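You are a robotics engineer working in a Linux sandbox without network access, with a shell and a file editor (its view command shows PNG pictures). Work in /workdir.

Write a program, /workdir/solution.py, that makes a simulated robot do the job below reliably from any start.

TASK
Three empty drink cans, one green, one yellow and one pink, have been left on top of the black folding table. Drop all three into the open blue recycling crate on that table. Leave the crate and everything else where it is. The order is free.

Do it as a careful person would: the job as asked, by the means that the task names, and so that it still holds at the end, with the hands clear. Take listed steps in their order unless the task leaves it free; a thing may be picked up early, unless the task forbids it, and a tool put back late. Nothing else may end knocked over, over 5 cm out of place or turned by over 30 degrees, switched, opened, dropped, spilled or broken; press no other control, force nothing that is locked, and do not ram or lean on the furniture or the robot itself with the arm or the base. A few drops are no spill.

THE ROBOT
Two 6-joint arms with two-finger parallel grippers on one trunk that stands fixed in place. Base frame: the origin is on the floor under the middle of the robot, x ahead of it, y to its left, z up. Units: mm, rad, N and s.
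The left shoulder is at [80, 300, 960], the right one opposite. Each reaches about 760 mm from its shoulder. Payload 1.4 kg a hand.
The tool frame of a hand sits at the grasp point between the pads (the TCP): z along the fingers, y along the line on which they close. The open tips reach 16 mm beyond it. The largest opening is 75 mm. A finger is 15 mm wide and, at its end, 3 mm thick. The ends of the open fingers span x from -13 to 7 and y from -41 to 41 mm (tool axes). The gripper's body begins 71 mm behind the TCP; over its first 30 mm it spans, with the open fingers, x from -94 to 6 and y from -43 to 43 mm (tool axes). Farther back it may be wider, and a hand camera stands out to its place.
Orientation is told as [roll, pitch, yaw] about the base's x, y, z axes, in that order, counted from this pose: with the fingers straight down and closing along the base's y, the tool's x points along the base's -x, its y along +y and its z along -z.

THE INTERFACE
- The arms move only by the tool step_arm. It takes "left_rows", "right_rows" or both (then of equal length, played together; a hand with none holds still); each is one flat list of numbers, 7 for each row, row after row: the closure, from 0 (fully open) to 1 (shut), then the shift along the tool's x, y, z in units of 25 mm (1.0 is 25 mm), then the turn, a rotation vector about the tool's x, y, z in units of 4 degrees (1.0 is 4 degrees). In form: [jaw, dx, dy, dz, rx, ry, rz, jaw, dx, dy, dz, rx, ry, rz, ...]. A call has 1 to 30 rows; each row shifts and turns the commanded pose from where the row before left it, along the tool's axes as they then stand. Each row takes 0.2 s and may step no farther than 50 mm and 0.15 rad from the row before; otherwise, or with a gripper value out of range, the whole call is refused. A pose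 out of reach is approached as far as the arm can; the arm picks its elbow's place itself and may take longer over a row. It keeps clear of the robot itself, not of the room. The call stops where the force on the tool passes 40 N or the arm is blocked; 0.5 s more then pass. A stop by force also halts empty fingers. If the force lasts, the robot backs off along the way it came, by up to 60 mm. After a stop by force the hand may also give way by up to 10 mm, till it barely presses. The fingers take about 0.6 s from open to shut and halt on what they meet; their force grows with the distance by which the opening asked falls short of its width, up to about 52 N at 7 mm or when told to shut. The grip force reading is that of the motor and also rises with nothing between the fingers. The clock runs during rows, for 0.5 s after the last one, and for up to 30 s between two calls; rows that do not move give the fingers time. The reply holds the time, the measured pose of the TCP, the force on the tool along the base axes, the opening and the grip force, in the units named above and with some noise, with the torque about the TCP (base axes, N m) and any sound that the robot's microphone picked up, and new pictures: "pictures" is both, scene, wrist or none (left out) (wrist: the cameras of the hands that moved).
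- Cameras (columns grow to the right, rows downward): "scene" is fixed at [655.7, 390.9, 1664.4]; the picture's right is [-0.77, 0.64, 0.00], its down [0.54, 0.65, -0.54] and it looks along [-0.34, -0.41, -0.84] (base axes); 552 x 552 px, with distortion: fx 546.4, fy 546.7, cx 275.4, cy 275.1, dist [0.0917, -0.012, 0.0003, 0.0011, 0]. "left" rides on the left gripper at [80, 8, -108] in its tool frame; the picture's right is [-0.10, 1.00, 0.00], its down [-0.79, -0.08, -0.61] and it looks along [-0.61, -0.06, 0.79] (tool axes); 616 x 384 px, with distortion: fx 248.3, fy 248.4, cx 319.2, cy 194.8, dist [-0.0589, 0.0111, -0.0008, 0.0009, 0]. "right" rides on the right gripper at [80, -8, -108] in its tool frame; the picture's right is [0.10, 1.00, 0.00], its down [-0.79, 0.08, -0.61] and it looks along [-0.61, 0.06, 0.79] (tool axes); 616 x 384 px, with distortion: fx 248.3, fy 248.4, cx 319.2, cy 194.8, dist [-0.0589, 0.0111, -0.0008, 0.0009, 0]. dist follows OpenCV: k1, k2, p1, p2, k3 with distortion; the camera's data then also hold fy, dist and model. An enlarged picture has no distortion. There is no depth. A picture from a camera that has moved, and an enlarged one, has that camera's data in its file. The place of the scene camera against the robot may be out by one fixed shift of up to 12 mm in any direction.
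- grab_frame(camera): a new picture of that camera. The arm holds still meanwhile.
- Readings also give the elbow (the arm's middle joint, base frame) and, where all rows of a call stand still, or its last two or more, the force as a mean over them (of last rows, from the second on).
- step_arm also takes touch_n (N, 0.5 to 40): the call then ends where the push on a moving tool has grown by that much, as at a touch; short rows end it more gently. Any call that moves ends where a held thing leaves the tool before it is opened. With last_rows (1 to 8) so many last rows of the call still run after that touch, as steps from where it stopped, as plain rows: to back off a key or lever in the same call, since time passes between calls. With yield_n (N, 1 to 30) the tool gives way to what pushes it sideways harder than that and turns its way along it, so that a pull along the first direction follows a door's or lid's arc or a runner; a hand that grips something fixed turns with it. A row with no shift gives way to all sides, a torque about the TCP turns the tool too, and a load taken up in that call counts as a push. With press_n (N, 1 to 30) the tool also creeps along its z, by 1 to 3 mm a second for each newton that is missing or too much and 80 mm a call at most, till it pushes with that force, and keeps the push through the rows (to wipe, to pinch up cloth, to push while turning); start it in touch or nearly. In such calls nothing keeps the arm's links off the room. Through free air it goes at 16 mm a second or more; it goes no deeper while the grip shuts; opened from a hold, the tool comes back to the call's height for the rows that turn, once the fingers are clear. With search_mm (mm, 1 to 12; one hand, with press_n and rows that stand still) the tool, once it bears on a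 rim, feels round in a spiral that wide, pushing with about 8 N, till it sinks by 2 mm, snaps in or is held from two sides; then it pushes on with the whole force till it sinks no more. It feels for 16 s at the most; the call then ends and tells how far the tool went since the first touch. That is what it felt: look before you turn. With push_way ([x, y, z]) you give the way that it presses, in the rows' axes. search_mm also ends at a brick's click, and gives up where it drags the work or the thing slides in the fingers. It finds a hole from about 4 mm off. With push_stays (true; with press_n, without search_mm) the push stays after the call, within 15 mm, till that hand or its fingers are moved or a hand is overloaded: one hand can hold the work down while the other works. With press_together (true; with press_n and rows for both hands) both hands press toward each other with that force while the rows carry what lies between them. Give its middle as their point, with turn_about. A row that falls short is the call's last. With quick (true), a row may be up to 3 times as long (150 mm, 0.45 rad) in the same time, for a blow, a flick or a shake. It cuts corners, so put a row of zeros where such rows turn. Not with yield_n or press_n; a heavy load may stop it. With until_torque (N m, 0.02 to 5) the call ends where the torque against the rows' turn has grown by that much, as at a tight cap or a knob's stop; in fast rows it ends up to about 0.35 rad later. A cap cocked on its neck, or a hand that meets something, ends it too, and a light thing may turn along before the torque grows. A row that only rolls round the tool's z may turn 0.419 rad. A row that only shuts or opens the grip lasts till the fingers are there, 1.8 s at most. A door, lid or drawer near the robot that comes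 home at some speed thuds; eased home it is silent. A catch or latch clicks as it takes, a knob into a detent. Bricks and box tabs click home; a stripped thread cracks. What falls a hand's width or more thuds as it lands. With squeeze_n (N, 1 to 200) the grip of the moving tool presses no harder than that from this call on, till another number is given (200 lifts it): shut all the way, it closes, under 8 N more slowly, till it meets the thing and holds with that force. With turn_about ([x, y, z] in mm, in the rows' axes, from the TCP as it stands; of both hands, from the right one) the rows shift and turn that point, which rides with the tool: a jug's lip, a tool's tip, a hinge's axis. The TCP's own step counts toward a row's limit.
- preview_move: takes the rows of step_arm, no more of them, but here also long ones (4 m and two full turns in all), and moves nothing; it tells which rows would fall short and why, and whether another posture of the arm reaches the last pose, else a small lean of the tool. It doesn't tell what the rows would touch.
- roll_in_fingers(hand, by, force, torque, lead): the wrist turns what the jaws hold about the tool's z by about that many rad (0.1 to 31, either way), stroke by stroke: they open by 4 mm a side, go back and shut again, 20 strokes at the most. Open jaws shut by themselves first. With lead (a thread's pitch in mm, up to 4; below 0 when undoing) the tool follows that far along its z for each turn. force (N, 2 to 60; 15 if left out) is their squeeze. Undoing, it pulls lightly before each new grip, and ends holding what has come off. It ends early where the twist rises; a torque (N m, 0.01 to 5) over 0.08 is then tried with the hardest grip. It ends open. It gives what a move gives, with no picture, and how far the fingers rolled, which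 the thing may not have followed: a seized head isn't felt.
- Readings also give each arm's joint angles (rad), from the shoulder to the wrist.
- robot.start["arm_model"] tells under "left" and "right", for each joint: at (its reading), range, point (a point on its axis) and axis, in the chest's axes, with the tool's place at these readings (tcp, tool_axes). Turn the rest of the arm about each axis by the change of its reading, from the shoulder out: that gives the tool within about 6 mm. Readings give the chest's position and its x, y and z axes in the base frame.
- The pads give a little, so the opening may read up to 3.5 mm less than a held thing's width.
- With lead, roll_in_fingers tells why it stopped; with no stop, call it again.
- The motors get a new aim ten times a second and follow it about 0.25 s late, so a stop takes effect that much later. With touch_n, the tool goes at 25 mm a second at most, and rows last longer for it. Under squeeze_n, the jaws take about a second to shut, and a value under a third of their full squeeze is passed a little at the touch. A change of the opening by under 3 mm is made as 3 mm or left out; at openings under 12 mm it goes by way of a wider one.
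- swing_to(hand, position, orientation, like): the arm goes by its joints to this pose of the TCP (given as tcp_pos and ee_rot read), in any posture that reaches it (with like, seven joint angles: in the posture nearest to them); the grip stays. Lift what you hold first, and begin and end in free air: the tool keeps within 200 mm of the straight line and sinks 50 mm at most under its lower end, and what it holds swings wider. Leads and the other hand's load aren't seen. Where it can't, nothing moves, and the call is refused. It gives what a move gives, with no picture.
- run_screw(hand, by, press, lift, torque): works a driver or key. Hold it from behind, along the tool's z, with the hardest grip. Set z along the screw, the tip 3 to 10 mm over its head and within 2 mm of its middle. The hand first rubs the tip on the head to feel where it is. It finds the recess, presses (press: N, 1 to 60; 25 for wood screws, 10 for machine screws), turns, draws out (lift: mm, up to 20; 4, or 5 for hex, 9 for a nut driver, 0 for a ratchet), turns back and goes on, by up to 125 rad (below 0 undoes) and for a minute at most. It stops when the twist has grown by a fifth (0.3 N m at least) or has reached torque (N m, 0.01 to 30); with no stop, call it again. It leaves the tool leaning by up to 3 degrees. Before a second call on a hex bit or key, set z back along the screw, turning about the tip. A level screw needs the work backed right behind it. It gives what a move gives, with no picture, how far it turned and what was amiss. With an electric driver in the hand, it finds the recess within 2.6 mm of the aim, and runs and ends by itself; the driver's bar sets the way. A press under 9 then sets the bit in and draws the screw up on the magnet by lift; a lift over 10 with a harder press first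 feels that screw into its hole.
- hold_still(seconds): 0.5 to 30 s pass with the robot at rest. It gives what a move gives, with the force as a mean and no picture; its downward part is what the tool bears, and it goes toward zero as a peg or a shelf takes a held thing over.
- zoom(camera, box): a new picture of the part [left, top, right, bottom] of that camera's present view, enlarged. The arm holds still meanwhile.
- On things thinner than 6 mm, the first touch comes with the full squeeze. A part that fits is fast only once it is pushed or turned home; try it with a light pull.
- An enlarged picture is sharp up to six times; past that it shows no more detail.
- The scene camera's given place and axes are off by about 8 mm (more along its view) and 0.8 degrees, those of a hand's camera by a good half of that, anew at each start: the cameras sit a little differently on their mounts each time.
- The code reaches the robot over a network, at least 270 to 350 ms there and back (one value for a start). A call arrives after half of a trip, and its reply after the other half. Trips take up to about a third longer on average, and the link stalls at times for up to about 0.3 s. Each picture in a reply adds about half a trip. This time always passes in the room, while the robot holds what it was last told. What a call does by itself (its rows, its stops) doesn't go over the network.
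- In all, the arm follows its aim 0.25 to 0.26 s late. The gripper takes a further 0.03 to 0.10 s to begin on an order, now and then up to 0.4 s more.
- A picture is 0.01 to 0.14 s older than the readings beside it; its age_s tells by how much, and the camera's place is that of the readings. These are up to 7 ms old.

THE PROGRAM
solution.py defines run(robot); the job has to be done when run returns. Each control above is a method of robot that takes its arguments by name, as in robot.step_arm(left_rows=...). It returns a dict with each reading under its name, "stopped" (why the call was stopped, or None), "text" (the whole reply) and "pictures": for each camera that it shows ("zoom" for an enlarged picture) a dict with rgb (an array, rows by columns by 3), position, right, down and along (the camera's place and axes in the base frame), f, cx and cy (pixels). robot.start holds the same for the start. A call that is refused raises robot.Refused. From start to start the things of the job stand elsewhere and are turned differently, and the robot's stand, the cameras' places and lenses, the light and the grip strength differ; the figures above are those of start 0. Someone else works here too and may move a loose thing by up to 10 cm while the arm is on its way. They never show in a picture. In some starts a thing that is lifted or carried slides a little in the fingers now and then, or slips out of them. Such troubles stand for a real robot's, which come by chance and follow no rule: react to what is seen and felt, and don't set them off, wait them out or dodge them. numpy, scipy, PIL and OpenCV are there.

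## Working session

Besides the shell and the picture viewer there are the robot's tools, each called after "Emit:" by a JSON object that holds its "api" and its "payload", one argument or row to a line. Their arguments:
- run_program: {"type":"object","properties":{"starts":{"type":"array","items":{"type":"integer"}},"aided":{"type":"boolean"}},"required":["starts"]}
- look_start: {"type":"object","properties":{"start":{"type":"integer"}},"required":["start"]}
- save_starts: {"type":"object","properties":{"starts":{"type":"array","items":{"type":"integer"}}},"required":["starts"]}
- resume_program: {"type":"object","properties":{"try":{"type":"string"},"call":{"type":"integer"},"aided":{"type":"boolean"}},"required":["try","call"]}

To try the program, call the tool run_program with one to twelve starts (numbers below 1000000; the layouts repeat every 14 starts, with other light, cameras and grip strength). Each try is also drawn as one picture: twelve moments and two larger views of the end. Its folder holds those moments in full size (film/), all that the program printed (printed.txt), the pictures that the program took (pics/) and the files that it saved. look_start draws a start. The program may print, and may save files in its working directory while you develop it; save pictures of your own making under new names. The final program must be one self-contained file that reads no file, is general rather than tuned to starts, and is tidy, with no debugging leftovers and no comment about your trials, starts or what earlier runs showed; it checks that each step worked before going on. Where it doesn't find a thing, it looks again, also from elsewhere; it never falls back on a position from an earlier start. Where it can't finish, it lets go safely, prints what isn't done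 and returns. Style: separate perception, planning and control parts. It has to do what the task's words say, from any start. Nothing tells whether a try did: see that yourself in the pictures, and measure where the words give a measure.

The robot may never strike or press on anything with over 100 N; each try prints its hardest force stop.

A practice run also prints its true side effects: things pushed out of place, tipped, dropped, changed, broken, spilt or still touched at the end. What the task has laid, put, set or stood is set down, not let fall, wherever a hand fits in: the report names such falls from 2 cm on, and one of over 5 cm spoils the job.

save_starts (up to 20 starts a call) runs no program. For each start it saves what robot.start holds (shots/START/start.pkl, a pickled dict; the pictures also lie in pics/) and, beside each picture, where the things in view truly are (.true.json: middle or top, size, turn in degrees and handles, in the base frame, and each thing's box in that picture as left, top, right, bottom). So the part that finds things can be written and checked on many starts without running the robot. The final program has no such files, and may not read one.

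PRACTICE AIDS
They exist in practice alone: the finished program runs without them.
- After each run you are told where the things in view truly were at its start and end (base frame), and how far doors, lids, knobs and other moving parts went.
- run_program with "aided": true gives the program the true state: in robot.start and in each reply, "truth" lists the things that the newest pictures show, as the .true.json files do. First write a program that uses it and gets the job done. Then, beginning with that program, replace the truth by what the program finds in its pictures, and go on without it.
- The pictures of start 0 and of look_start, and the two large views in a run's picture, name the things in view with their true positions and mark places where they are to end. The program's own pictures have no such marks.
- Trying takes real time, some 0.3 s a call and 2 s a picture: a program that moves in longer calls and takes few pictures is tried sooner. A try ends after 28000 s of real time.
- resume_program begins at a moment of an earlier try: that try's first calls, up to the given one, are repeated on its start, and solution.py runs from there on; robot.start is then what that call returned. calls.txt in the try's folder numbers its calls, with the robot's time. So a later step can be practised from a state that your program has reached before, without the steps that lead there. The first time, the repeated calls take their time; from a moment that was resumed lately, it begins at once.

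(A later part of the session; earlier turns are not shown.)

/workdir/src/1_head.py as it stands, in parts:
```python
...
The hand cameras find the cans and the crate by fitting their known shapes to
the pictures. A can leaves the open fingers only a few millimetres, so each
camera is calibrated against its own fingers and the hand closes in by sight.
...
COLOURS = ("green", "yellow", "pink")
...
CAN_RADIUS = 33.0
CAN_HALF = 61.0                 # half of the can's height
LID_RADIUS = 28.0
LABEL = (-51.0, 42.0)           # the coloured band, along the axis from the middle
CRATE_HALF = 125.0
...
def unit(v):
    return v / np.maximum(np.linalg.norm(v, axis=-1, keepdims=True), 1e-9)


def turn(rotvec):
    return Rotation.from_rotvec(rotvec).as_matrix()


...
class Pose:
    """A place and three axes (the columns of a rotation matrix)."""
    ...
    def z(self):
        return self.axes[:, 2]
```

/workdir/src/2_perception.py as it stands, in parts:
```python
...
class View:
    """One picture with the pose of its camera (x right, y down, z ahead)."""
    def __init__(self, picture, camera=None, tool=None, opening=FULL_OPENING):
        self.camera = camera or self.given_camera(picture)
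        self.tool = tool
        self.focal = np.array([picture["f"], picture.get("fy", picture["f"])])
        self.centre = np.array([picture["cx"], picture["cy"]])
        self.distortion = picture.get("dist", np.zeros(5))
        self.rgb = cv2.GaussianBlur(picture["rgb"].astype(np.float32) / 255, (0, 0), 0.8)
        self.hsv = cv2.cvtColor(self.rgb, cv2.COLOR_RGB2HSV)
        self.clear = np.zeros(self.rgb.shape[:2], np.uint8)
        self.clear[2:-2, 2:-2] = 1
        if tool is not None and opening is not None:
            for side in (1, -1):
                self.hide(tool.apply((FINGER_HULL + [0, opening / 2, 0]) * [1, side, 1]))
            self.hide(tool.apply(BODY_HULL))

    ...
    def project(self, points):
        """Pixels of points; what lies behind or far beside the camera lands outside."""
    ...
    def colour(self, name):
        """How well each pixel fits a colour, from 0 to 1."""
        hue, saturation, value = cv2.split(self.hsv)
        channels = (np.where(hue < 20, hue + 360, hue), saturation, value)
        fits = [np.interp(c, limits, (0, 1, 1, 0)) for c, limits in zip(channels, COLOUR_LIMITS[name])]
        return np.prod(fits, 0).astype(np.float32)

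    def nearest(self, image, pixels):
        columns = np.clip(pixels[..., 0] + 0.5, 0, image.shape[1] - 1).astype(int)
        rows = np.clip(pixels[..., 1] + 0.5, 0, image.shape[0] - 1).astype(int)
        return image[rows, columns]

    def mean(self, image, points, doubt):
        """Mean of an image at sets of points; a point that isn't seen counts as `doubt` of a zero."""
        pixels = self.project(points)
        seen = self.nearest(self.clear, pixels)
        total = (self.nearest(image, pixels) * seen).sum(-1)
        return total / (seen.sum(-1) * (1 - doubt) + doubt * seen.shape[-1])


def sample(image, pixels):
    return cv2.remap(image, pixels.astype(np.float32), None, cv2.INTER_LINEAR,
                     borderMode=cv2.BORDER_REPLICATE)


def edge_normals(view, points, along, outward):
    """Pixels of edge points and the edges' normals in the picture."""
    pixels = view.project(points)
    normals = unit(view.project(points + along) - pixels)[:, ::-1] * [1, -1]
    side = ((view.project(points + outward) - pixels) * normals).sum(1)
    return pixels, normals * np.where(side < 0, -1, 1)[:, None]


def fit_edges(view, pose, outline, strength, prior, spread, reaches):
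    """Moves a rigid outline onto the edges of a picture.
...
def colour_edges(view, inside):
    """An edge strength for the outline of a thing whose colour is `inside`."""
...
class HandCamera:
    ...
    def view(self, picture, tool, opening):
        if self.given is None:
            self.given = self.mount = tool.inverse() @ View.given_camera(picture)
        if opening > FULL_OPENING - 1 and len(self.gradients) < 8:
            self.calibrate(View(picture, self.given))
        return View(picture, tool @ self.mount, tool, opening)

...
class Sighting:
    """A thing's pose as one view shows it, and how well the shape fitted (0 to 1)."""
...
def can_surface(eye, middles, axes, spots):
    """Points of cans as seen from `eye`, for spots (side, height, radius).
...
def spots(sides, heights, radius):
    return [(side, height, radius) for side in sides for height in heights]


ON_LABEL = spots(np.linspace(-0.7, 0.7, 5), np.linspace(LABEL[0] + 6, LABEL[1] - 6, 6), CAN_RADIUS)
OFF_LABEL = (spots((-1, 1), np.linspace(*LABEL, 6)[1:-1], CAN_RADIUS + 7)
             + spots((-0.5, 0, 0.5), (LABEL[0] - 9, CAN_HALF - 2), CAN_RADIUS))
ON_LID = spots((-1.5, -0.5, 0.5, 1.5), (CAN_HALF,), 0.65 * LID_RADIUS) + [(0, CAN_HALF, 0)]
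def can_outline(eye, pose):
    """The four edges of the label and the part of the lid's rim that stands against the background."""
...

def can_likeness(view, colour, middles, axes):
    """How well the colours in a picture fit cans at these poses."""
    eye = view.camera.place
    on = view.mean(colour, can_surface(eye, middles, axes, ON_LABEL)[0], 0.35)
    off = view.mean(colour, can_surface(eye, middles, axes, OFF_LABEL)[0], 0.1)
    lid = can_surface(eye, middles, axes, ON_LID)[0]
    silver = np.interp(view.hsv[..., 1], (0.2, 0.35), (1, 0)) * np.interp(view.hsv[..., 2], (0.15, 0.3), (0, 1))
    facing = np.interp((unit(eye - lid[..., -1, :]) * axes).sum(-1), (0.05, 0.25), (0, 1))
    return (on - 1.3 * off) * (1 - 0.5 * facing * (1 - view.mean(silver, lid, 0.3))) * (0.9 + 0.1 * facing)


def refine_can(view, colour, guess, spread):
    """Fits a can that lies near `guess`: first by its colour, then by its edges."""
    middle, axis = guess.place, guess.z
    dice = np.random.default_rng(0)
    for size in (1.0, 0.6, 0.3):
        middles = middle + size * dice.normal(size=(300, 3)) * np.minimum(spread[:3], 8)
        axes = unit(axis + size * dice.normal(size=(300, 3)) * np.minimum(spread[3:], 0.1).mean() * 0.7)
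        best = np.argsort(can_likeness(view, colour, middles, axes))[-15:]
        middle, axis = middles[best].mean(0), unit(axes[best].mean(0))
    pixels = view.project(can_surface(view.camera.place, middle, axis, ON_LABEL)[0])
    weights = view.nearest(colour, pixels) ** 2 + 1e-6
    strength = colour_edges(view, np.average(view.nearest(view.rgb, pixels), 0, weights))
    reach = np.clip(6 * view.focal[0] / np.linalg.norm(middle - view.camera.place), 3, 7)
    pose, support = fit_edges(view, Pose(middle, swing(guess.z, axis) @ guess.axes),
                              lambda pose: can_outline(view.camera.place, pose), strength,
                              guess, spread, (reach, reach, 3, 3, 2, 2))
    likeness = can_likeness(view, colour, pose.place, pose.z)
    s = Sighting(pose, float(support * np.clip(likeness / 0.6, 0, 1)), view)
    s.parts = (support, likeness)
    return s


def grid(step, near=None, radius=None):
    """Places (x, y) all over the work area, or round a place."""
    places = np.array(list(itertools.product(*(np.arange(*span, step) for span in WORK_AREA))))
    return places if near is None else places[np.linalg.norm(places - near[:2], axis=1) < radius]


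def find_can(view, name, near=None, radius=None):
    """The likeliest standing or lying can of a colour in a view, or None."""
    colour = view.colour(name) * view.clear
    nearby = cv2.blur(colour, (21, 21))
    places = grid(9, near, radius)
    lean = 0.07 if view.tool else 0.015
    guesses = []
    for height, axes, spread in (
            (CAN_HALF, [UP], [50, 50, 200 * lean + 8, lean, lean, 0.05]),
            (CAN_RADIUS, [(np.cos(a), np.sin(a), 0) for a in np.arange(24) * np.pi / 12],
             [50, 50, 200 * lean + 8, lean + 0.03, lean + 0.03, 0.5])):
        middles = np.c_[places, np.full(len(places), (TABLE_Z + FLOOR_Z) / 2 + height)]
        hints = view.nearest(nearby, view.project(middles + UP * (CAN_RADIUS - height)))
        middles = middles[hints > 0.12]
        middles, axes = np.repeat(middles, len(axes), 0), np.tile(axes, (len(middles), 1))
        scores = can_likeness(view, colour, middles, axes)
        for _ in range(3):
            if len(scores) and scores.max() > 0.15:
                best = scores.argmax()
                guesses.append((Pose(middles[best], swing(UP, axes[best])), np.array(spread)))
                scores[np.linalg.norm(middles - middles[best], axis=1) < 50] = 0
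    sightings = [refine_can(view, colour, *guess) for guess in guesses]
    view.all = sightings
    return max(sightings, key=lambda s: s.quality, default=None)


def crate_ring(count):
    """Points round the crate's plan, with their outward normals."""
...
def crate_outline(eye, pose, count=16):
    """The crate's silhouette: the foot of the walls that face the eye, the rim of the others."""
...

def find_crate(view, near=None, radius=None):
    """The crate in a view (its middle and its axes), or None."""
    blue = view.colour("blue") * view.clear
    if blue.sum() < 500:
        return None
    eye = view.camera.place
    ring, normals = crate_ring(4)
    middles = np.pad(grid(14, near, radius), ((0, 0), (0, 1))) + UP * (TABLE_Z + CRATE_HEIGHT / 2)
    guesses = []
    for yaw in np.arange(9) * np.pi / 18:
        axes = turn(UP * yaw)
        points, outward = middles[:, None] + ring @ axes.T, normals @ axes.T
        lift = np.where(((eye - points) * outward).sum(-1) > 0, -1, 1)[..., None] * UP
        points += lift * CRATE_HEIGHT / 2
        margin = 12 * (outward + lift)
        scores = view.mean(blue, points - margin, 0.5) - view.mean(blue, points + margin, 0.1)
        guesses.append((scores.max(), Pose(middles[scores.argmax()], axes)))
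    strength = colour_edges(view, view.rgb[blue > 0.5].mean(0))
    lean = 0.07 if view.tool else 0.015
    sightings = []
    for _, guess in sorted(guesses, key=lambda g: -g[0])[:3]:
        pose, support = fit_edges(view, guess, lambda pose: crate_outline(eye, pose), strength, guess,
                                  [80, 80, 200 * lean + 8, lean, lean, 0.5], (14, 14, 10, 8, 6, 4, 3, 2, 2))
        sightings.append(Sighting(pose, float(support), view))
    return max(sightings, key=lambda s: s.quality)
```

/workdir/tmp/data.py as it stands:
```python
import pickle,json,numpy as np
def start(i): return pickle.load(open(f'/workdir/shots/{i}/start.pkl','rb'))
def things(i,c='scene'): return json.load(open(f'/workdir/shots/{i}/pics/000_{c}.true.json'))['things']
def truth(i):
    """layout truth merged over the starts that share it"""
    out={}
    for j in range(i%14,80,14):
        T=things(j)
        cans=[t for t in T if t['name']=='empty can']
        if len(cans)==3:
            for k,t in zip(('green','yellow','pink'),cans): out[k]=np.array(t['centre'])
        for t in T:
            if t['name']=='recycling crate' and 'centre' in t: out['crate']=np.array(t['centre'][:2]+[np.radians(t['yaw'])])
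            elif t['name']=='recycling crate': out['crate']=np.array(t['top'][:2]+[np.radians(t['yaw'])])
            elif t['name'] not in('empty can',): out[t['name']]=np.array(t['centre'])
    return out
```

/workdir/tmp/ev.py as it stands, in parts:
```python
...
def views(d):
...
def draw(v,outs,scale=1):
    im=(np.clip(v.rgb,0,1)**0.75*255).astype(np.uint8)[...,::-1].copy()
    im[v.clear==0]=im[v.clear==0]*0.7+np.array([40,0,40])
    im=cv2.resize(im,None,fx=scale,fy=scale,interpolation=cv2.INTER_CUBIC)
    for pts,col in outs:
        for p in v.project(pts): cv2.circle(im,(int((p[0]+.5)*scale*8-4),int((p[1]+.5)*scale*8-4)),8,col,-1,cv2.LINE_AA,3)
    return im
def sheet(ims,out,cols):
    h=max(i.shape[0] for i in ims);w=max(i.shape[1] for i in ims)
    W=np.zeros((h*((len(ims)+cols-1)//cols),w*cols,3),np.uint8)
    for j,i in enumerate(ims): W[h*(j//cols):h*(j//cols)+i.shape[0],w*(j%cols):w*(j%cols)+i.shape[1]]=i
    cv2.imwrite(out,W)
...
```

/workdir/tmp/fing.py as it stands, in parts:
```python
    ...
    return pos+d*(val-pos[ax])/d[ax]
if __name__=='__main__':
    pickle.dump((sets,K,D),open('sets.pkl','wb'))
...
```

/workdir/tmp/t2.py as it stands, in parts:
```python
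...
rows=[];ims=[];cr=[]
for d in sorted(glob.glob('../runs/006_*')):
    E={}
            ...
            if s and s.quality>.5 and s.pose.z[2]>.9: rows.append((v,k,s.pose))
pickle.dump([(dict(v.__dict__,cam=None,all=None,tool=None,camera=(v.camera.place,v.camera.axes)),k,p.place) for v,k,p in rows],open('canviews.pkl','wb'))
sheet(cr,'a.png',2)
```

View /workdir/tmp/a.png

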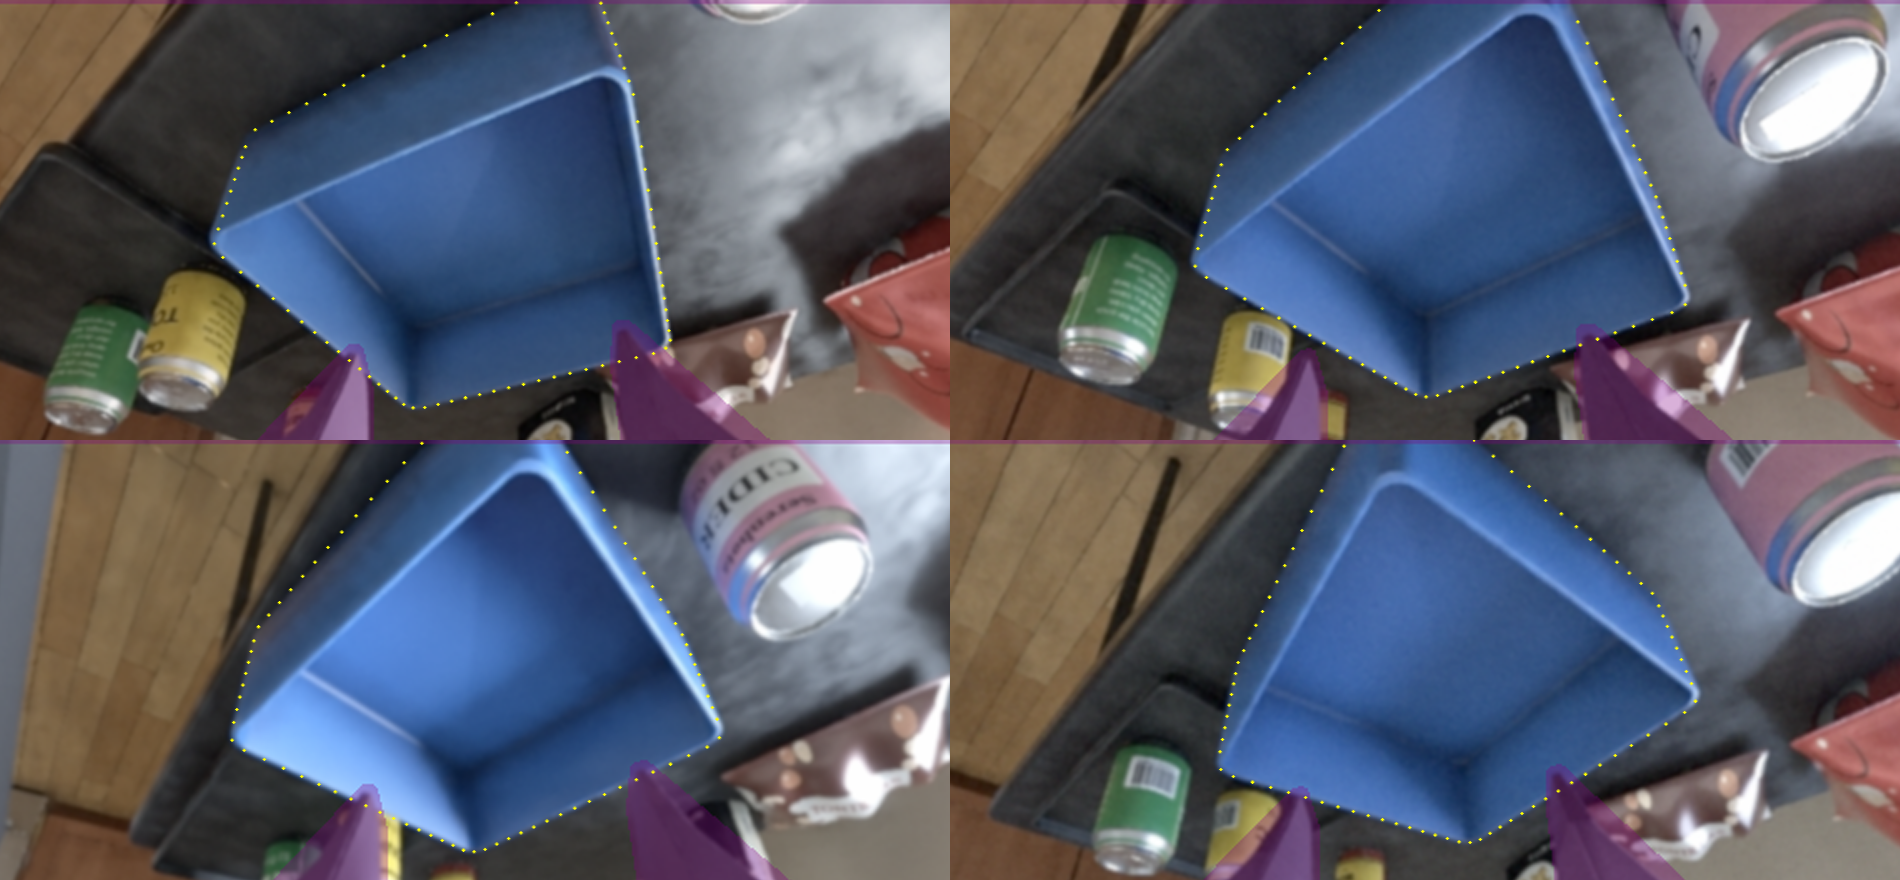

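```bash
cd /workdir/tmp; cat > t3.py <<'EOF'
from ev import *
ims=[]
for d,tg in (('5','survey'),('47','survey'),('12','survey'),('12','crate far'),('4','crate far'),('1','crate')):
    for tag,c,v,T,r in views('../runs/006_start'+d):
        if tag==tg and c=='right':
            s=find_crate(v)
            a=draw(v,[(crate_outline(v.camera.place,s.pose)[0],(0,255,255))])[:260]
            b=cv2.cvtColor((v.colour('blue')*255).astype(np.uint8),cv2.COLOR_GRAY2BGR)[:260]
            k=(v.rgb[...,2]-v.rgb[...,0])/(v.rgb[...,2]+v.rgb[...,0]+.05)
            ims+=[a,b,cv2.cvtColor(np.clip(k*350+60,0,255).astype(np.uint8),cv2.COLOR_GRAY2BGR)[:260]]
sheet(ims,'a.png',3)
EOF
python3 t3.py
```

```text
(no output)
```

View /workdir/tmp/a.png

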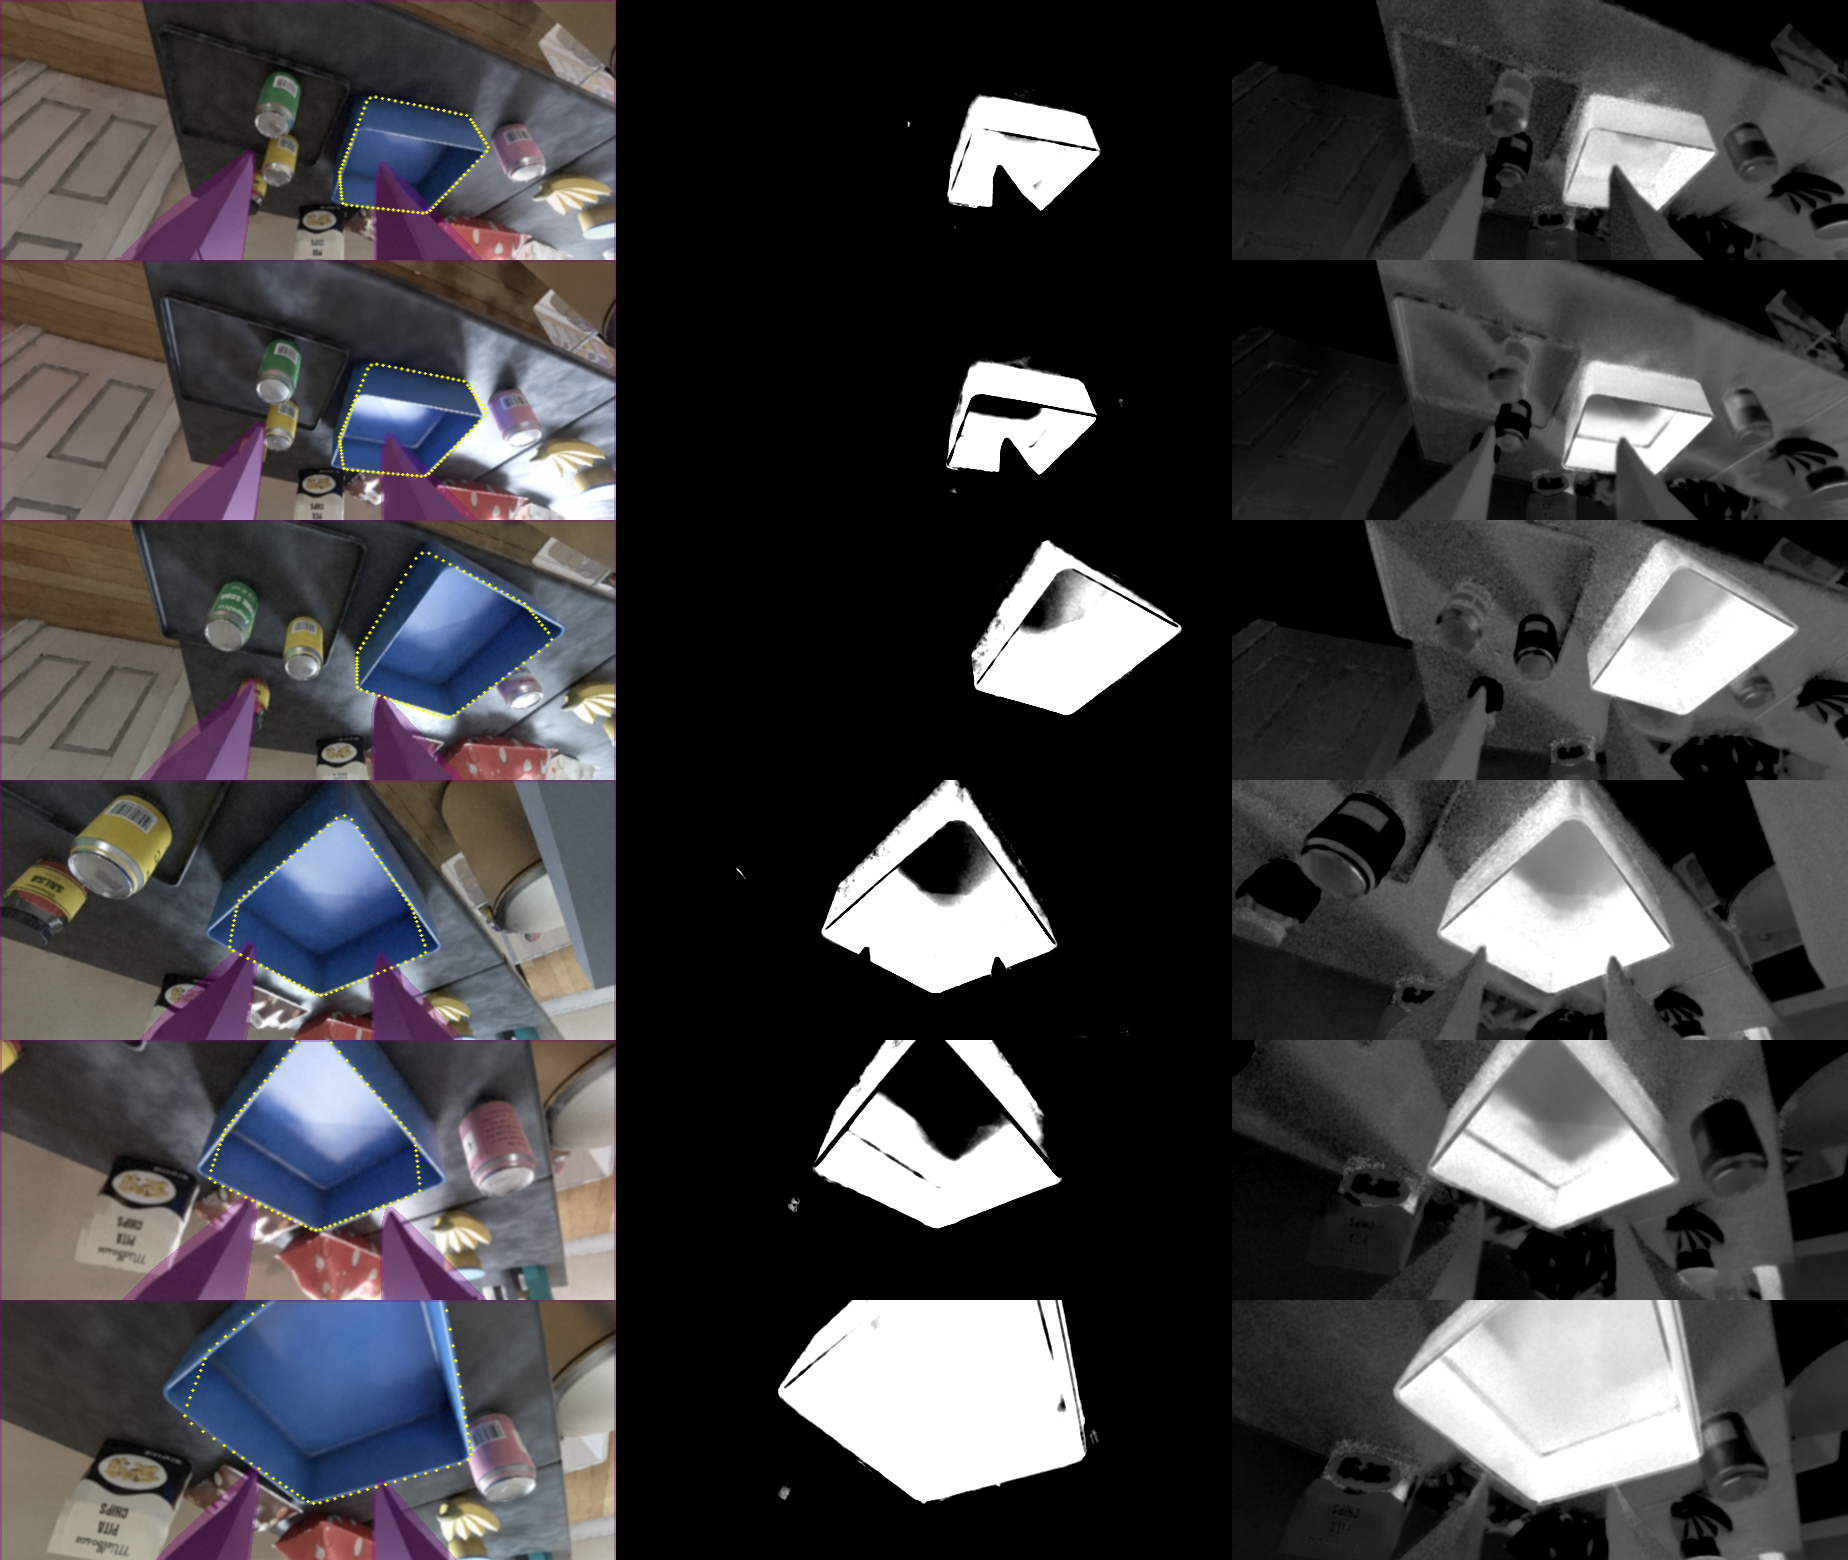

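```bash
cd /workdir/src; python3 - <<'EOF'
s=open('2_perception.py').read()
a=s.index('def find_crate(')
s=s[:a]+'''def find_crate(view, near=None, radius=None):
    """The crate in a view (its middle and its axes), or None."""
    blue = cv2.morphologyEx(view.colour("blue"), cv2.MORPH_CLOSE, np.ones((7, 7), np.uint8))
    if (blue * view.clear).sum() < 500:
        return None
    eye = view.camera.place
    ring, normals = crate_ring(4)
    middles = np.pad(grid(14, near, radius), ((0, 0), (0, 1))) + UP * (TABLE_Z + CRATE_HEIGHT / 2)
    guesses = []
    for yaw in np.arange(9) * np.pi / 18:
        axes = turn(UP * yaw)
        points, outward = middles[:, None] + ring @ axes.T, normals @ axes.T
        lift = np.where(((eye - points) * outward).sum(-1) > 0, -1, 1)[..., None] * UP
        points += lift * CRATE_HEIGHT / 2
        margin = 10 * (outward + lift)
        scores = view.mean(blue, points - margin, 0.2) - view.mean(blue, points + margin, 0.1)
        guesses.append((scores.max(), Pose(middles[scores.argmax()], axes)))

    def outline(pose):
        return crate_outline(eye, pose)

    def mask_edges(pixels, normals):
        return np.maximum(sample(soft, pixels - normals) - sample(soft, pixels + normals), 0) * 1.5

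    def fine_edges(pixels, normals):
        return mask_edges(pixels, normals) + sharp_edges(pixels, normals)

    soft = cv2.GaussianBlur(blue, (0, 0), 1.2)
    sharp_edges = colour_edges(view, view.rgb[blue > 0.5].mean(0))
    spread = [80, 80, 200 * view.lean + 8, view.lean, view.lean, 0.5]
    sightings = []
    for _, guess in sorted(guesses, key=lambda g: -g[0])[:3]:
        pose, _ = fit_edges(view, guess, outline, mask_edges, guess, spread, (24, 18, 14, 10, 6, 4))
        pose, support = fit_edges(view, pose, outline, fine_edges, guess, spread, (3, 3, 3))
        sightings.append(Sighting(pose, float(support), view))
    return max(sightings, key=lambda s: s.quality)


'''
s=s.replace("        self.tool = tool\n","        self.tool = tool\n        self.lean = 0.07 if tool else 0.015      # how far the camera's axes may be off\n")
s=s.replace("    lean = 0.07 if view.tool else 0.015\n","    lean = view.lean\n")
open('2_perception.py','w').write(s)
EOF
cd ../tmp; python3 t2.py; cat > t4.py <<'EOF'
from ev import *
D=pickle.load(open('canviews.pkl','rb'));print(len(D))
from scipy.optimize import minimize
V=[]
for dct,k,c in D:
    v=View.__new__(View);v.__dict__.update(dct);v.camera=Pose(*dct['camera']);V.append((v,k,c))
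import ev
def setshape(x): ev.LABEL=(x[0],x[1]);ev.LID_RADIUS=x[2]
x=np.array([-52,40,27.])
P=[Pose(c,np.eye(3)) for v,k,c in V]
for it in range(6):
    setshape(x);J=[];b=[]
    for j,(v,k,c) in enumerate(V):
        col=v.colour(k);px=v.project(can_surface(v.camera.place,P[j].place,P[j].z,ON_LABEL)[0])
        st=colour_edges(v,np.average(v.nearest(v.rgb,px),0,v.nearest(col,px)**2+1e-6))
        P[j],q=fit_edges(v,P[j],lambda p:can_outline(v.camera.place,p),st,Pose(c,np.eye(3)),[50,50,50,.01,.01,.01],(5,3,2))
        pts,al,out=can_outline(v.camera.place,P[j]);uv,n=edge_normals(v,pts,al,out)
        o=np.arange(-4,4.01,.125);pr=st(uv[:,None]+o[:,None]*n[:,None],n[:,None]);off=o[pr.argmax(1)]
        sl=np.stack([((v.project(pts+e)-uv)*n).sum(1) for e in np.eye(3)],1)
        S=[]
        for i in range(3):
            setshape(x+np.eye(3)[i]);S.append(((v.project(can_outline(v.camera.place,P[j])[0])-uv)*n).sum(1))
        setshape(x);S=np.array(S).T
        w=(pr.max(1)>.3)*v.nearest(v.clear,uv)/(1+(off/1.5)**2)
        A=sl*w[:,None];N=np.eye(len(w))-A@np.linalg.pinv(A)
        J.append(N@(S*w[:,None]));b.append(N@(off*w))
    dx=np.linalg.lstsq(np.vstack(J),np.concatenate(b),rcond=None)[0];x+=dx*1.3;print(x.round(2).tolist())
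setshape(x)
ims=[]
for (v,k,c),p in list(zip(V,P))[:18]:
    u=v.project(p.place).astype(int);im=draw(v,[(can_outline(v.camera.place,p)[0],(0,0,255))],3)
    ims.append(im[max(0,u[1]*3-210):u[1]*3+260,max(0,u[0]*3-160):u[0]*3+160])
sheet(ims,'a.png',6)
print(np.array([p.place[2]-(801 if k=='pink' else 805) for p,(v,k,c) in zip(P,V)]))
EOF
python3 t4.py
```

```text
6_start1 survey left 0.87 [-0.4  2.  -2.6] [ 7.2 -7.8  6.3]
6_start1 survey right 0.85 [-2.8  4.2 -2.8] [ 2.9 14.4 12.5]
6_start1 crate far left 0.85 [-0.8  2.3 -3. ] [  4.  -13.2   3.7]
6_start1 crate far right 0.79 [ 0.1  5.7 -3.6] [-0.3 13.5  2. ]
_start10 survey left 0.84 [ 0.9 -1.3 -1.4] [ 5.2 -2.9  2.6]
_start10 survey right 0.95 [-0.9 -0.7 -0.6] [-4.9 16.2 -5.5]
_start10 crate far left 0.90 [ 0.8 -0.7 -1.2] [ 4.5 -1.4  0.6]
_start10 crate far right 0.77 [ 0.3 -2.6 -0.1] [ 5.4  4.3 -1. ]
_start12 survey left 0.81 [-1.8  1.8  1.6] [ 1.8 -6.4  4.7]
_start12 survey right 0.75 [-0.6  4.6  1.7] [ 8.2  9.9 -5.6]
_start12 crate far left 0.83 [-2.6  1.6  2. ] [-2.3 -6.7  4.6]
_start12 crate far right 0.81 [1.4 3.9 2.5] [18.5 17.5  5.1]
_start13 survey left 0.92 [-0.6  0.4  1.3] [6.3 2.6 4.3]
_start13 survey right 0.94 [-1.9 -0.7  2.4] [-1.9 17.4  7.2]
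_start13 crate far left 0.95 [-0.7  0.8  1.8] [ 1.3 -1.9  3.7]
_start13 crate far right 0.71 [ 0.2 -1.2  2.2] [6.6 1.7 0.7]
6_start2 survey left 0.90 [-0.6 -5.2 -6.5] [ 7.3 -2.9 -2.7]
6_start2 survey right 0.84 [-1.9 -3.7 -0.1] [ 5.1 17.  -1.2]
6_start2 crate far left 0.88 [-0.8 -4.9 -6.7] [ 9.5  5.  -6.7]
6_start2 crate far right 0.87 [-1.3 -3.   0.2] [ 3.7  0.4 -8.3]
_start27 survey left 0.94 [-0.3  0.5  0.9] [ 5.1 -1.8  6.7]
_start27 survey right 0.81 [-1.2 -1.7  2.7] [ 4.  15.   0.8]
_start27 crate far left 0.90 [-1.2  1.7  1.6] [-0.1 -0.6  1. ]
_start27 crate far right 0.79 [-0.5 -3.4  2.3] [10.3  7.2  4.2]
_start34 survey left 0.83 [-2.2 -0.8 -1.2] [10.6 -2.1  2.1]
_start34 survey right 0.78 [-1.5 -0.7  1.3] [ 2.5 12.8 -1. ]
_start34 crate far left 0.76 [-2.1  0.  -1. ] [ 4.  -2.4 -3. ]
_start34 crate far right 0.85 [-1.4 -1.1  1.2] [4.  9.6 0.1]
6_start4 survey left 0.81 [-0.4  1.3 -1. ] [ 9.2  4.3 -3.1]
6_start4 survey right 0.84 [-3.2  1.7 -1.9] [ 5.7 20.7 14.7]
6_start4 crate far left 0.84 [-0.4  1.7 -1.1] [ 5.5 -0.4  1.3]
6_start4 crate far right 0.74 [-1.1  2.1 -2.5] [ 2.3 16.5  8.6]
_start47 survey left 0.75 [ 1.1 -0.8  3.2] [ -1.9   0.4 -17.4]
_start47 survey right 0.89 [ 0.5  0.9 -0.2] [ 5.4 21.9  6.8]
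_start47 crate far left 0.74 [ 1.5 -0.7  3. ] [-2.9  2.9 -5.6]
_start47 crate far right 0.82 [ 2.   0.3 -0.5] [5.4 9.6 3.5]
6_start5 survey left 0.77 [ 0.9 -2.6  3. ] [ 4.7  3.5 -8.4]
6_start5 survey right 0.89 [ 0.3  1.  -0.3] [ 3.  27.7  4.8]
6_start5 crate far left 0.75 [ 0.3 -2.   3.1] [ 5.4  5.6 -4.2]
6_start5 crate far right 0.74 [ 1.8  0.  -0.1] [ 4.  10.6  4.5]
6_start7 survey left 0.86 [-1.   1.1  0.7] [ 1.8 -3.4  0.5]
6_start7 survey right 0.76 [-4.8  0.7 -2.3] [-2.3 39.2 31.9]
6_start7 crate far left 0.87 [-1.1  1.3  0.2] [ 1.1 -6.8 -0.6]
6_start7 crate far right 0.78 [-0.8  0.7 -2.4] [ 2.1 14.1  5.4]
6_start8 survey left 0.71 [-0.1  0.7 -1.2] [ 4.9 -5.   4.8]
6_start8 survey right 0.92 [-0.7  1.6  1.3] [4.8 4.6 1.4]
6_start8 crate far left 0.82 [-0.5  2.7 -0.3] [-2.  -4.6  1.2]
6_start8 crate far right 0.80 [0.6 1.9 0.8] [2.4 1.7 3.5]
34
[-46.17, 42.19, 26.95]
[-41.98, 43.86, 26.97]
[-40.25, 44.69, 27.08]
[-39.84, 44.83, 27.12]
[-39.81, 44.81, 27.11]
[-39.78, 44.79, 27.11]
[ 6.2  9.3 10.   0.1 -1.3 -1.6  4.2 10.7 10.2  3.2  1.4 -5.8 -4.1 -4.6  3.8 -0.7 -0.6  0.8 -0.5  1.1  3.8 -0.1  5.8  4.   4.1 -2.3  3.1  2.6  2.9  2.2  4.5  4.9  3.4  4.2]
```

View /workdir/tmp/a.png

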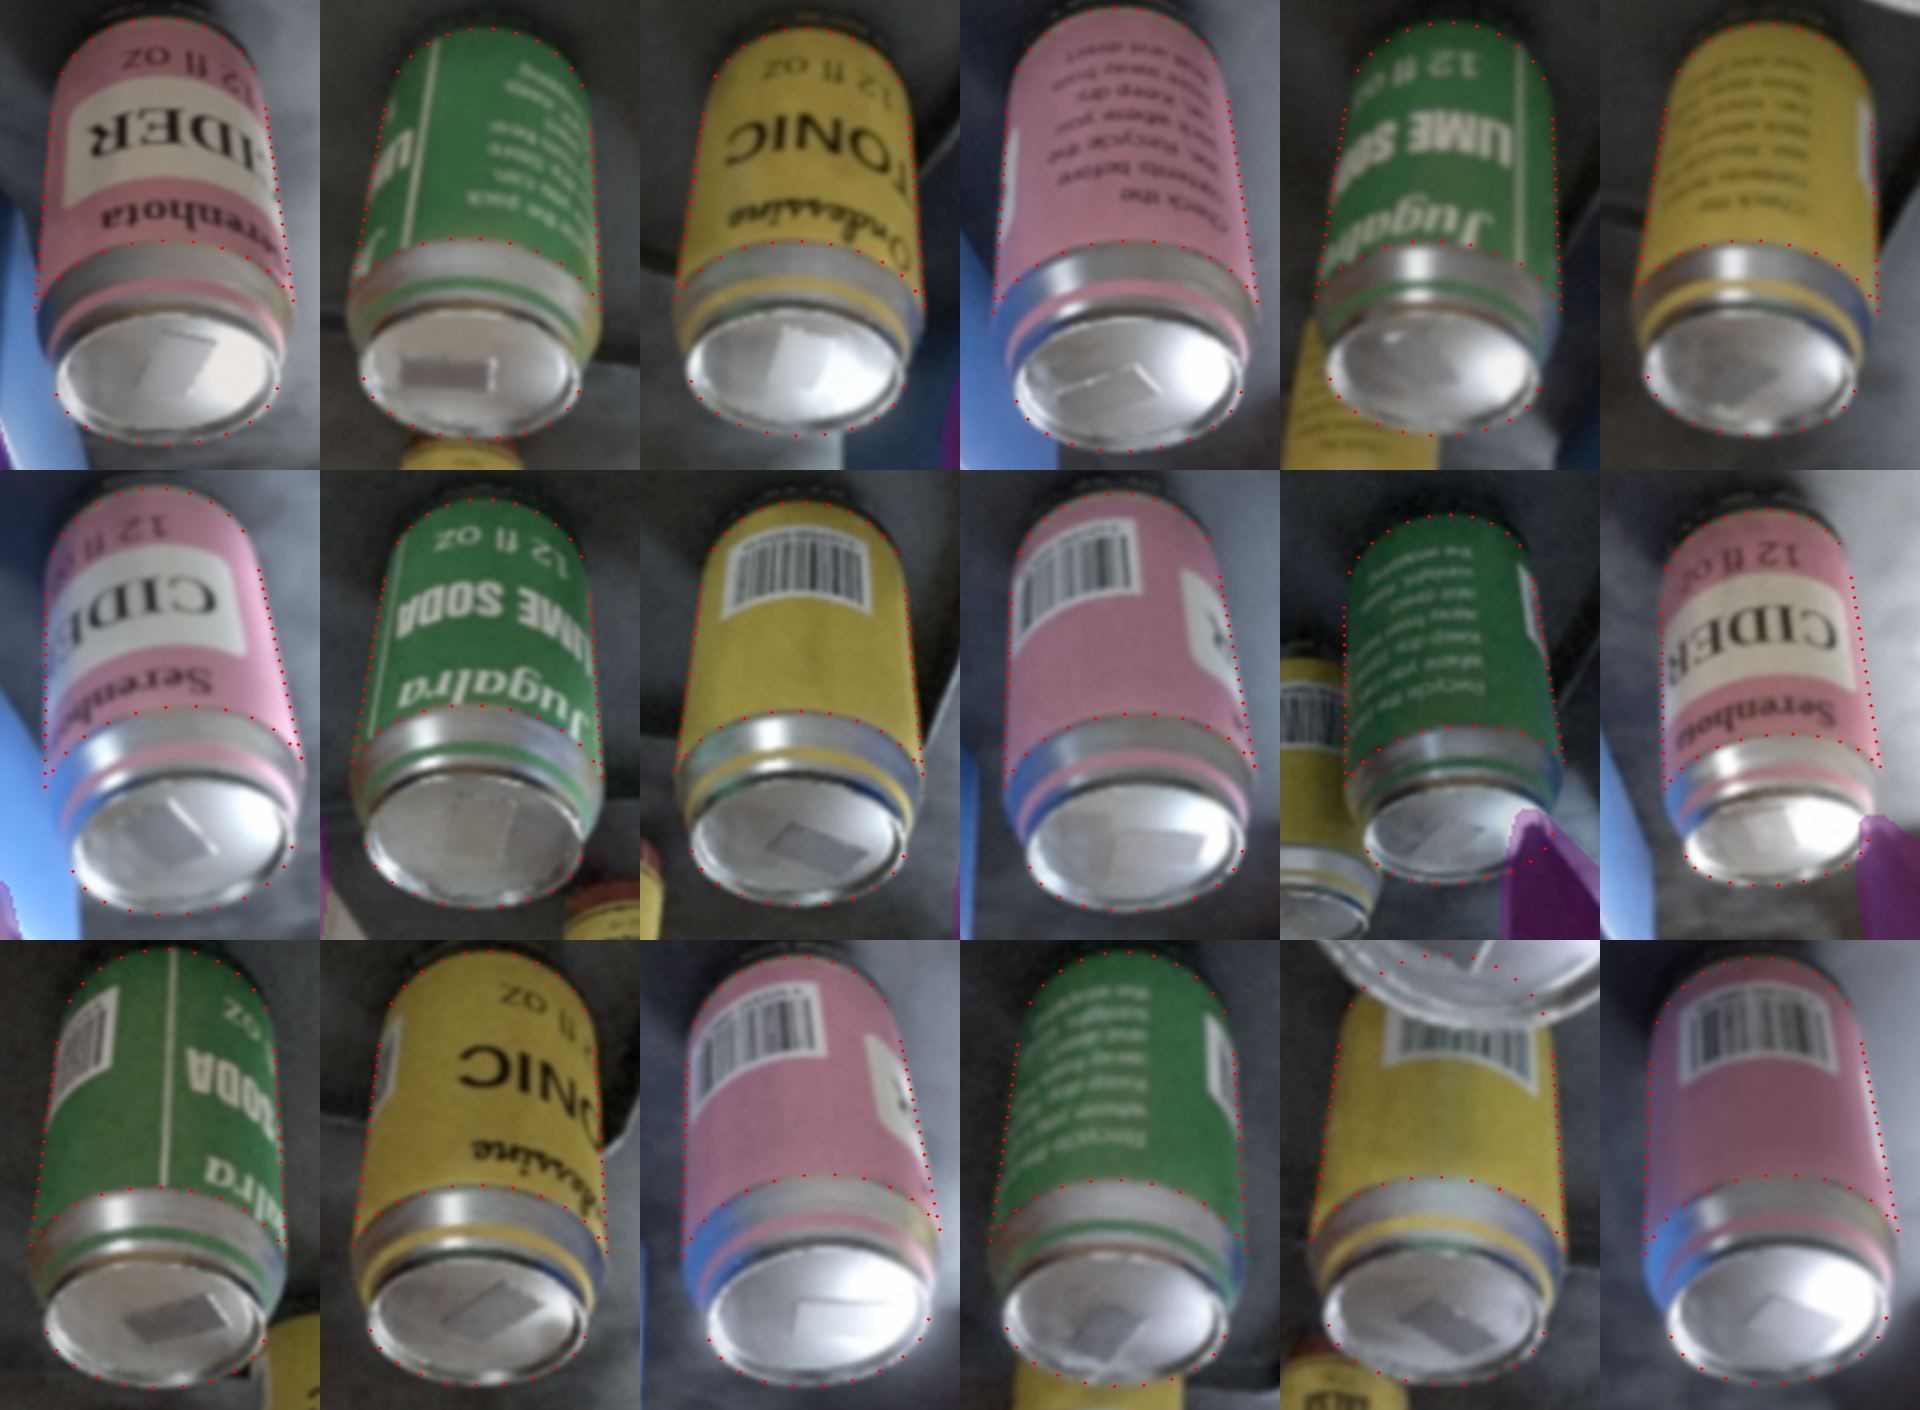

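```bash
cd /workdir/src; python3 - <<'EOF'
s=open('1_head.py').read()
s=s.replace("LID_RADIUS = 28.0","LID_RADIUS = 27.1").replace("(-51.0, 42.0)","(-40.0, 44.8)")
open('1_head.py','w').write(s)
s=open('2_perception.py').read()
s=s.replace('''ON_LABEL = spots(np.linspace(-0.7, 0.7, 5), np.linspace(LABEL[0] + 6, LABEL[1] - 6, 6), CAN_RADIUS)
''','''LABEL_ENDS = spots(np.linspace(-0.7, 0.7, 6), (LABEL[0] + 5, LABEL[1] - 5), CAN_RADIUS)
LABEL_MIDDLE = spots(np.linspace(-0.7, 0.7, 5), np.linspace(*LABEL, 6)[1:-1], CAN_RADIUS)
''')
s=s.replace("(LABEL[0] - 9, CAN_HALF - 2)","(LABEL[0] - 8, CAN_HALF - 2)")
a=s.index('def can_likeness(');b=s.index('def refine_can(')
s=s[:a]+'''def can_likeness(view, colour, middles, axes):
    """How well the colours in a picture fit cans at these poses.

    The label's ends are plain, its middle may carry white patches, the colour
    stops at its edges, and the lid is silver.
    """
    eye = view.camera.place

    def mean(image, where, doubt):
        return view.mean(image, can_surface(eye, middles, axes, where)[0], doubt)

    ends = mean(colour, LABEL_ENDS, 0.35)
    middle = mean(np.maximum(colour, 0.6 * view.pale), LABEL_MIDDLE, 0.35)
    label = np.minimum(1.6 * ends, 0.4 * ends + 0.6 * middle) - 1.3 * mean(colour, OFF_LABEL, 0.1)
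    facing = np.interp((unit(eye - middles - CAN_HALF * axes) * axes).sum(-1), (0.05, 0.25), (0, 1))
    return label * (0.9 + facing * (0.6 * mean(view.pale, ON_LID, 0.3) - 0.5))


'''+s[b:]
s=s.replace("can_surface(view.camera.place, middle, axis, ON_LABEL)","can_surface(view.camera.place, middle, axis, LABEL_ENDS + LABEL_MIDDLE)")
s=s.replace("        self.clear = np.zeros(","""        self.pale = (np.interp(self.hsv[..., 1], (0.2, 0.35), (1, 0))
                     * np.interp(self.hsv[..., 2], (0.15, 0.3), (0, 1)))
        self.clear = np.zeros(""")
s=s.replace("np.clip(likeness / 0.6, 0, 1)","np.clip(likeness / 0.75, 0, 1)")
open('2_perception.py','w').write(s)
EOF
cd ../tmp; cat > t5.py <<'EOF'
from ev import *
from data import start
from multiprocessing import Pool
cv2.setNumThreads(1)
def crop(v,s,txt):
    u=np.clip(v.project(s.pose.place),0,600).astype(int);im=draw(v,[(can_outline(v.camera.place,s.pose)[0],(0,0,255))],2)
    im=cv2.copyMakeBorder(im,200,200,200,200,cv2.BORDER_CONSTANT)[u[1]*2+90:u[1]*2+310,u[0]*2+105:u[0]*2+295].copy()
    if im.size: cv2.putText(im,txt,(2,12),0,.38,(0,255,255),1)
    return im
def one(d):
    out=[]
    if isinstance(d,int):
        it=[('start','scene',View(start(d)['pictures']['scene']),layout(d),None)];nm=str(d)
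    else: it=views(d);nm=d.split('start')[1]
    for tag,c,v,T,r in it:
        if (c=='scene')!=isinstance(d,int) or (tag=='start' and c!='scene') or tag.startswith('crate'): continue
        for k in COLOURS:
            find_can(v,k)
            good=[s for s in v.all if np.linalg.norm(v.project(s.pose.place)-v.project(T[k]))<(v.focal[0]*(0.13 if c!='scene' else .045)+v.focal[0]*(15 if c!='scene' else 0)/np.linalg.norm(T[k]-v.camera.place))]
            up=[s for s in good if s.pose.z[2]>.9];ly=[s for s in good if s.pose.z[2]<=.9];bad=[s for s in v.all if all(s is not g for g in good)]
            kind='scene' if c=='scene' else ('own survey' if (c=='left')==(k=='pink') else 'other survey') if tag=='survey' else 'close' if k in tag else None
            for lab,L in (('true',up),('lying',ly),('false',bad)):
                if lab!='false' and not kind: continue
                s=max(L,key=lambda s:s.quality,default=None)
                out.append((kind if lab!='false' else c=='scene',lab,k,s.quality if s else 0,crop(v,s,f'{nm} {tag} {k[0]} {s.parts[0]:.2f} {s.parts[1]:.2f}') if s else None))
    return out
if __name__=='__main__':
    with Pool(2) as p: R=sum(p.map(one,sorted(glob.glob('../runs/006_*'))+list(range(80)),1),[])
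    for kind in ('scene','own survey','other survey','close',True,False):
        for lab in ('true','lying','false'):
            for k in COLOURS:
                q=[r[3] for r in R if r[:3]==(kind,lab,k)]
                if q: print(kind,lab,k,len(q),np.percentile(q,[0,5,25,50,75,95,100]).round(2).tolist())
    ok=lambda r:r[4] is not None and r[4].size
    ims=[r[4] for r in sorted((r for r in R if r[1]=='false' and ok(r)),key=lambda r:-r[3])[:20]]
    ims+=[r[4] for r in sorted((r for r in R if r[1]=='true' and r[0] in('own survey','close') and ok(r)),key=lambda r:r[3])[:20]]
    ims+=[r[4] for r in sorted((r for r in R if r[1]=='lying' and ok(r)),key=lambda r:-r[3])[:10]]
    sheet(ims,'a.png',10)
EOF
time OMP_NUM_THREADS=1 python3 t5.py
```

```text
scene true green 80 [0.0, 0.5, 0.8, 0.87, 0.93, 0.98, 0.99]
scene true yellow 80 [0.58, 0.76, 0.85, 0.9, 0.94, 0.99, 1.0]
scene true pink 80 [0.0, 0.04, 0.34, 0.58, 0.76, 0.88, 0.96]
scene lying green 80 [0.0, 0.12, 0.16, 0.22, 0.27, 0.35, 0.45]
scene lying yellow 80 [0.0, 0.0, 0.1, 0.16, 0.23, 0.28, 0.3]
scene lying pink 80 [0.0, 0.04, 0.08, 0.17, 0.22, 0.38, 0.43]
own survey true green 12 [0.17, 0.54, 0.89, 0.93, 0.95, 0.97, 0.97]
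own survey true yellow 12 [0.57, 0.59, 0.7, 0.85, 0.92, 0.95, 0.96]
own survey true pink 12 [0.36, 0.5, 0.69, 0.81, 0.89, 0.95, 0.96]
own survey lying green 12 [0.09, 0.09, 0.17, 0.2, 0.22, 0.25, 0.26]
own survey lying yellow 12 [0.0, 0.11, 0.23, 0.28, 0.32, 0.47, 0.53]
own survey lying pink 12 [0.0, 0.03, 0.16, 0.19, 0.24, 0.3, 0.36]
other survey true green 12 [0.0, 0.42, 0.86, 0.96, 0.97, 0.98, 0.98]
other survey true yellow 12 [0.0, 0.0, 0.65, 0.79, 0.89, 0.94, 0.94]
other survey true pink 12 [0.15, 0.18, 0.56, 0.72, 0.8, 0.9, 0.9]
other survey lying green 12 [0.0, 0.14, 0.29, 0.33, 0.41, 0.56, 0.58]
other survey lying yellow 12 [0.0, 0.0, 0.2, 0.3, 0.39, 0.47, 0.48]
other survey lying pink 12 [0.19, 0.19, 0.24, 0.28, 0.37, 0.42, 0.45]
close true green 36 [0.59, 0.7, 0.85, 0.9, 0.93, 0.96, 0.96]
close true yellow 36 [0.55, 0.6, 0.78, 0.87, 0.94, 0.99, 0.99]
close true pink 36 [0.0, 0.26, 0.74, 0.79, 0.87, 0.92, 0.95]
close lying green 36 [0.07, 0.13, 0.17, 0.19, 0.23, 0.3, 0.33]
close lying yellow 36 [0.0, 0.1, 0.18, 0.19, 0.26, 0.37, 0.4]
close lying pink 36 [0.12, 0.15, 0.18, 0.22, 0.25, 0.31, 0.32]
True false green 80 [0.0, 0.0, 0.0, 0.04, 0.15, 0.29, 0.38]
True false yellow 80 [0.0, 0.03, 0.09, 0.15, 0.19, 0.27, 0.35]
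True false pink 80 [0.0, 0.0, 0.03, 0.06, 0.11, 0.21, 0.45]
False false green 132 [0.0, 0.0, 0.0, 0.0, 0.02, 0.16, 0.64]
False false yellow 132 [0.0, 0.09, 0.21, 0.3, 0.41, 0.52, 0.94]
False false pink 132 [0.0, 0.0, 0.1, 0.16, 0.23, 0.34, 0.46]
real	1m46.014s
user	2m33.351s
sys	0m6.495s
```

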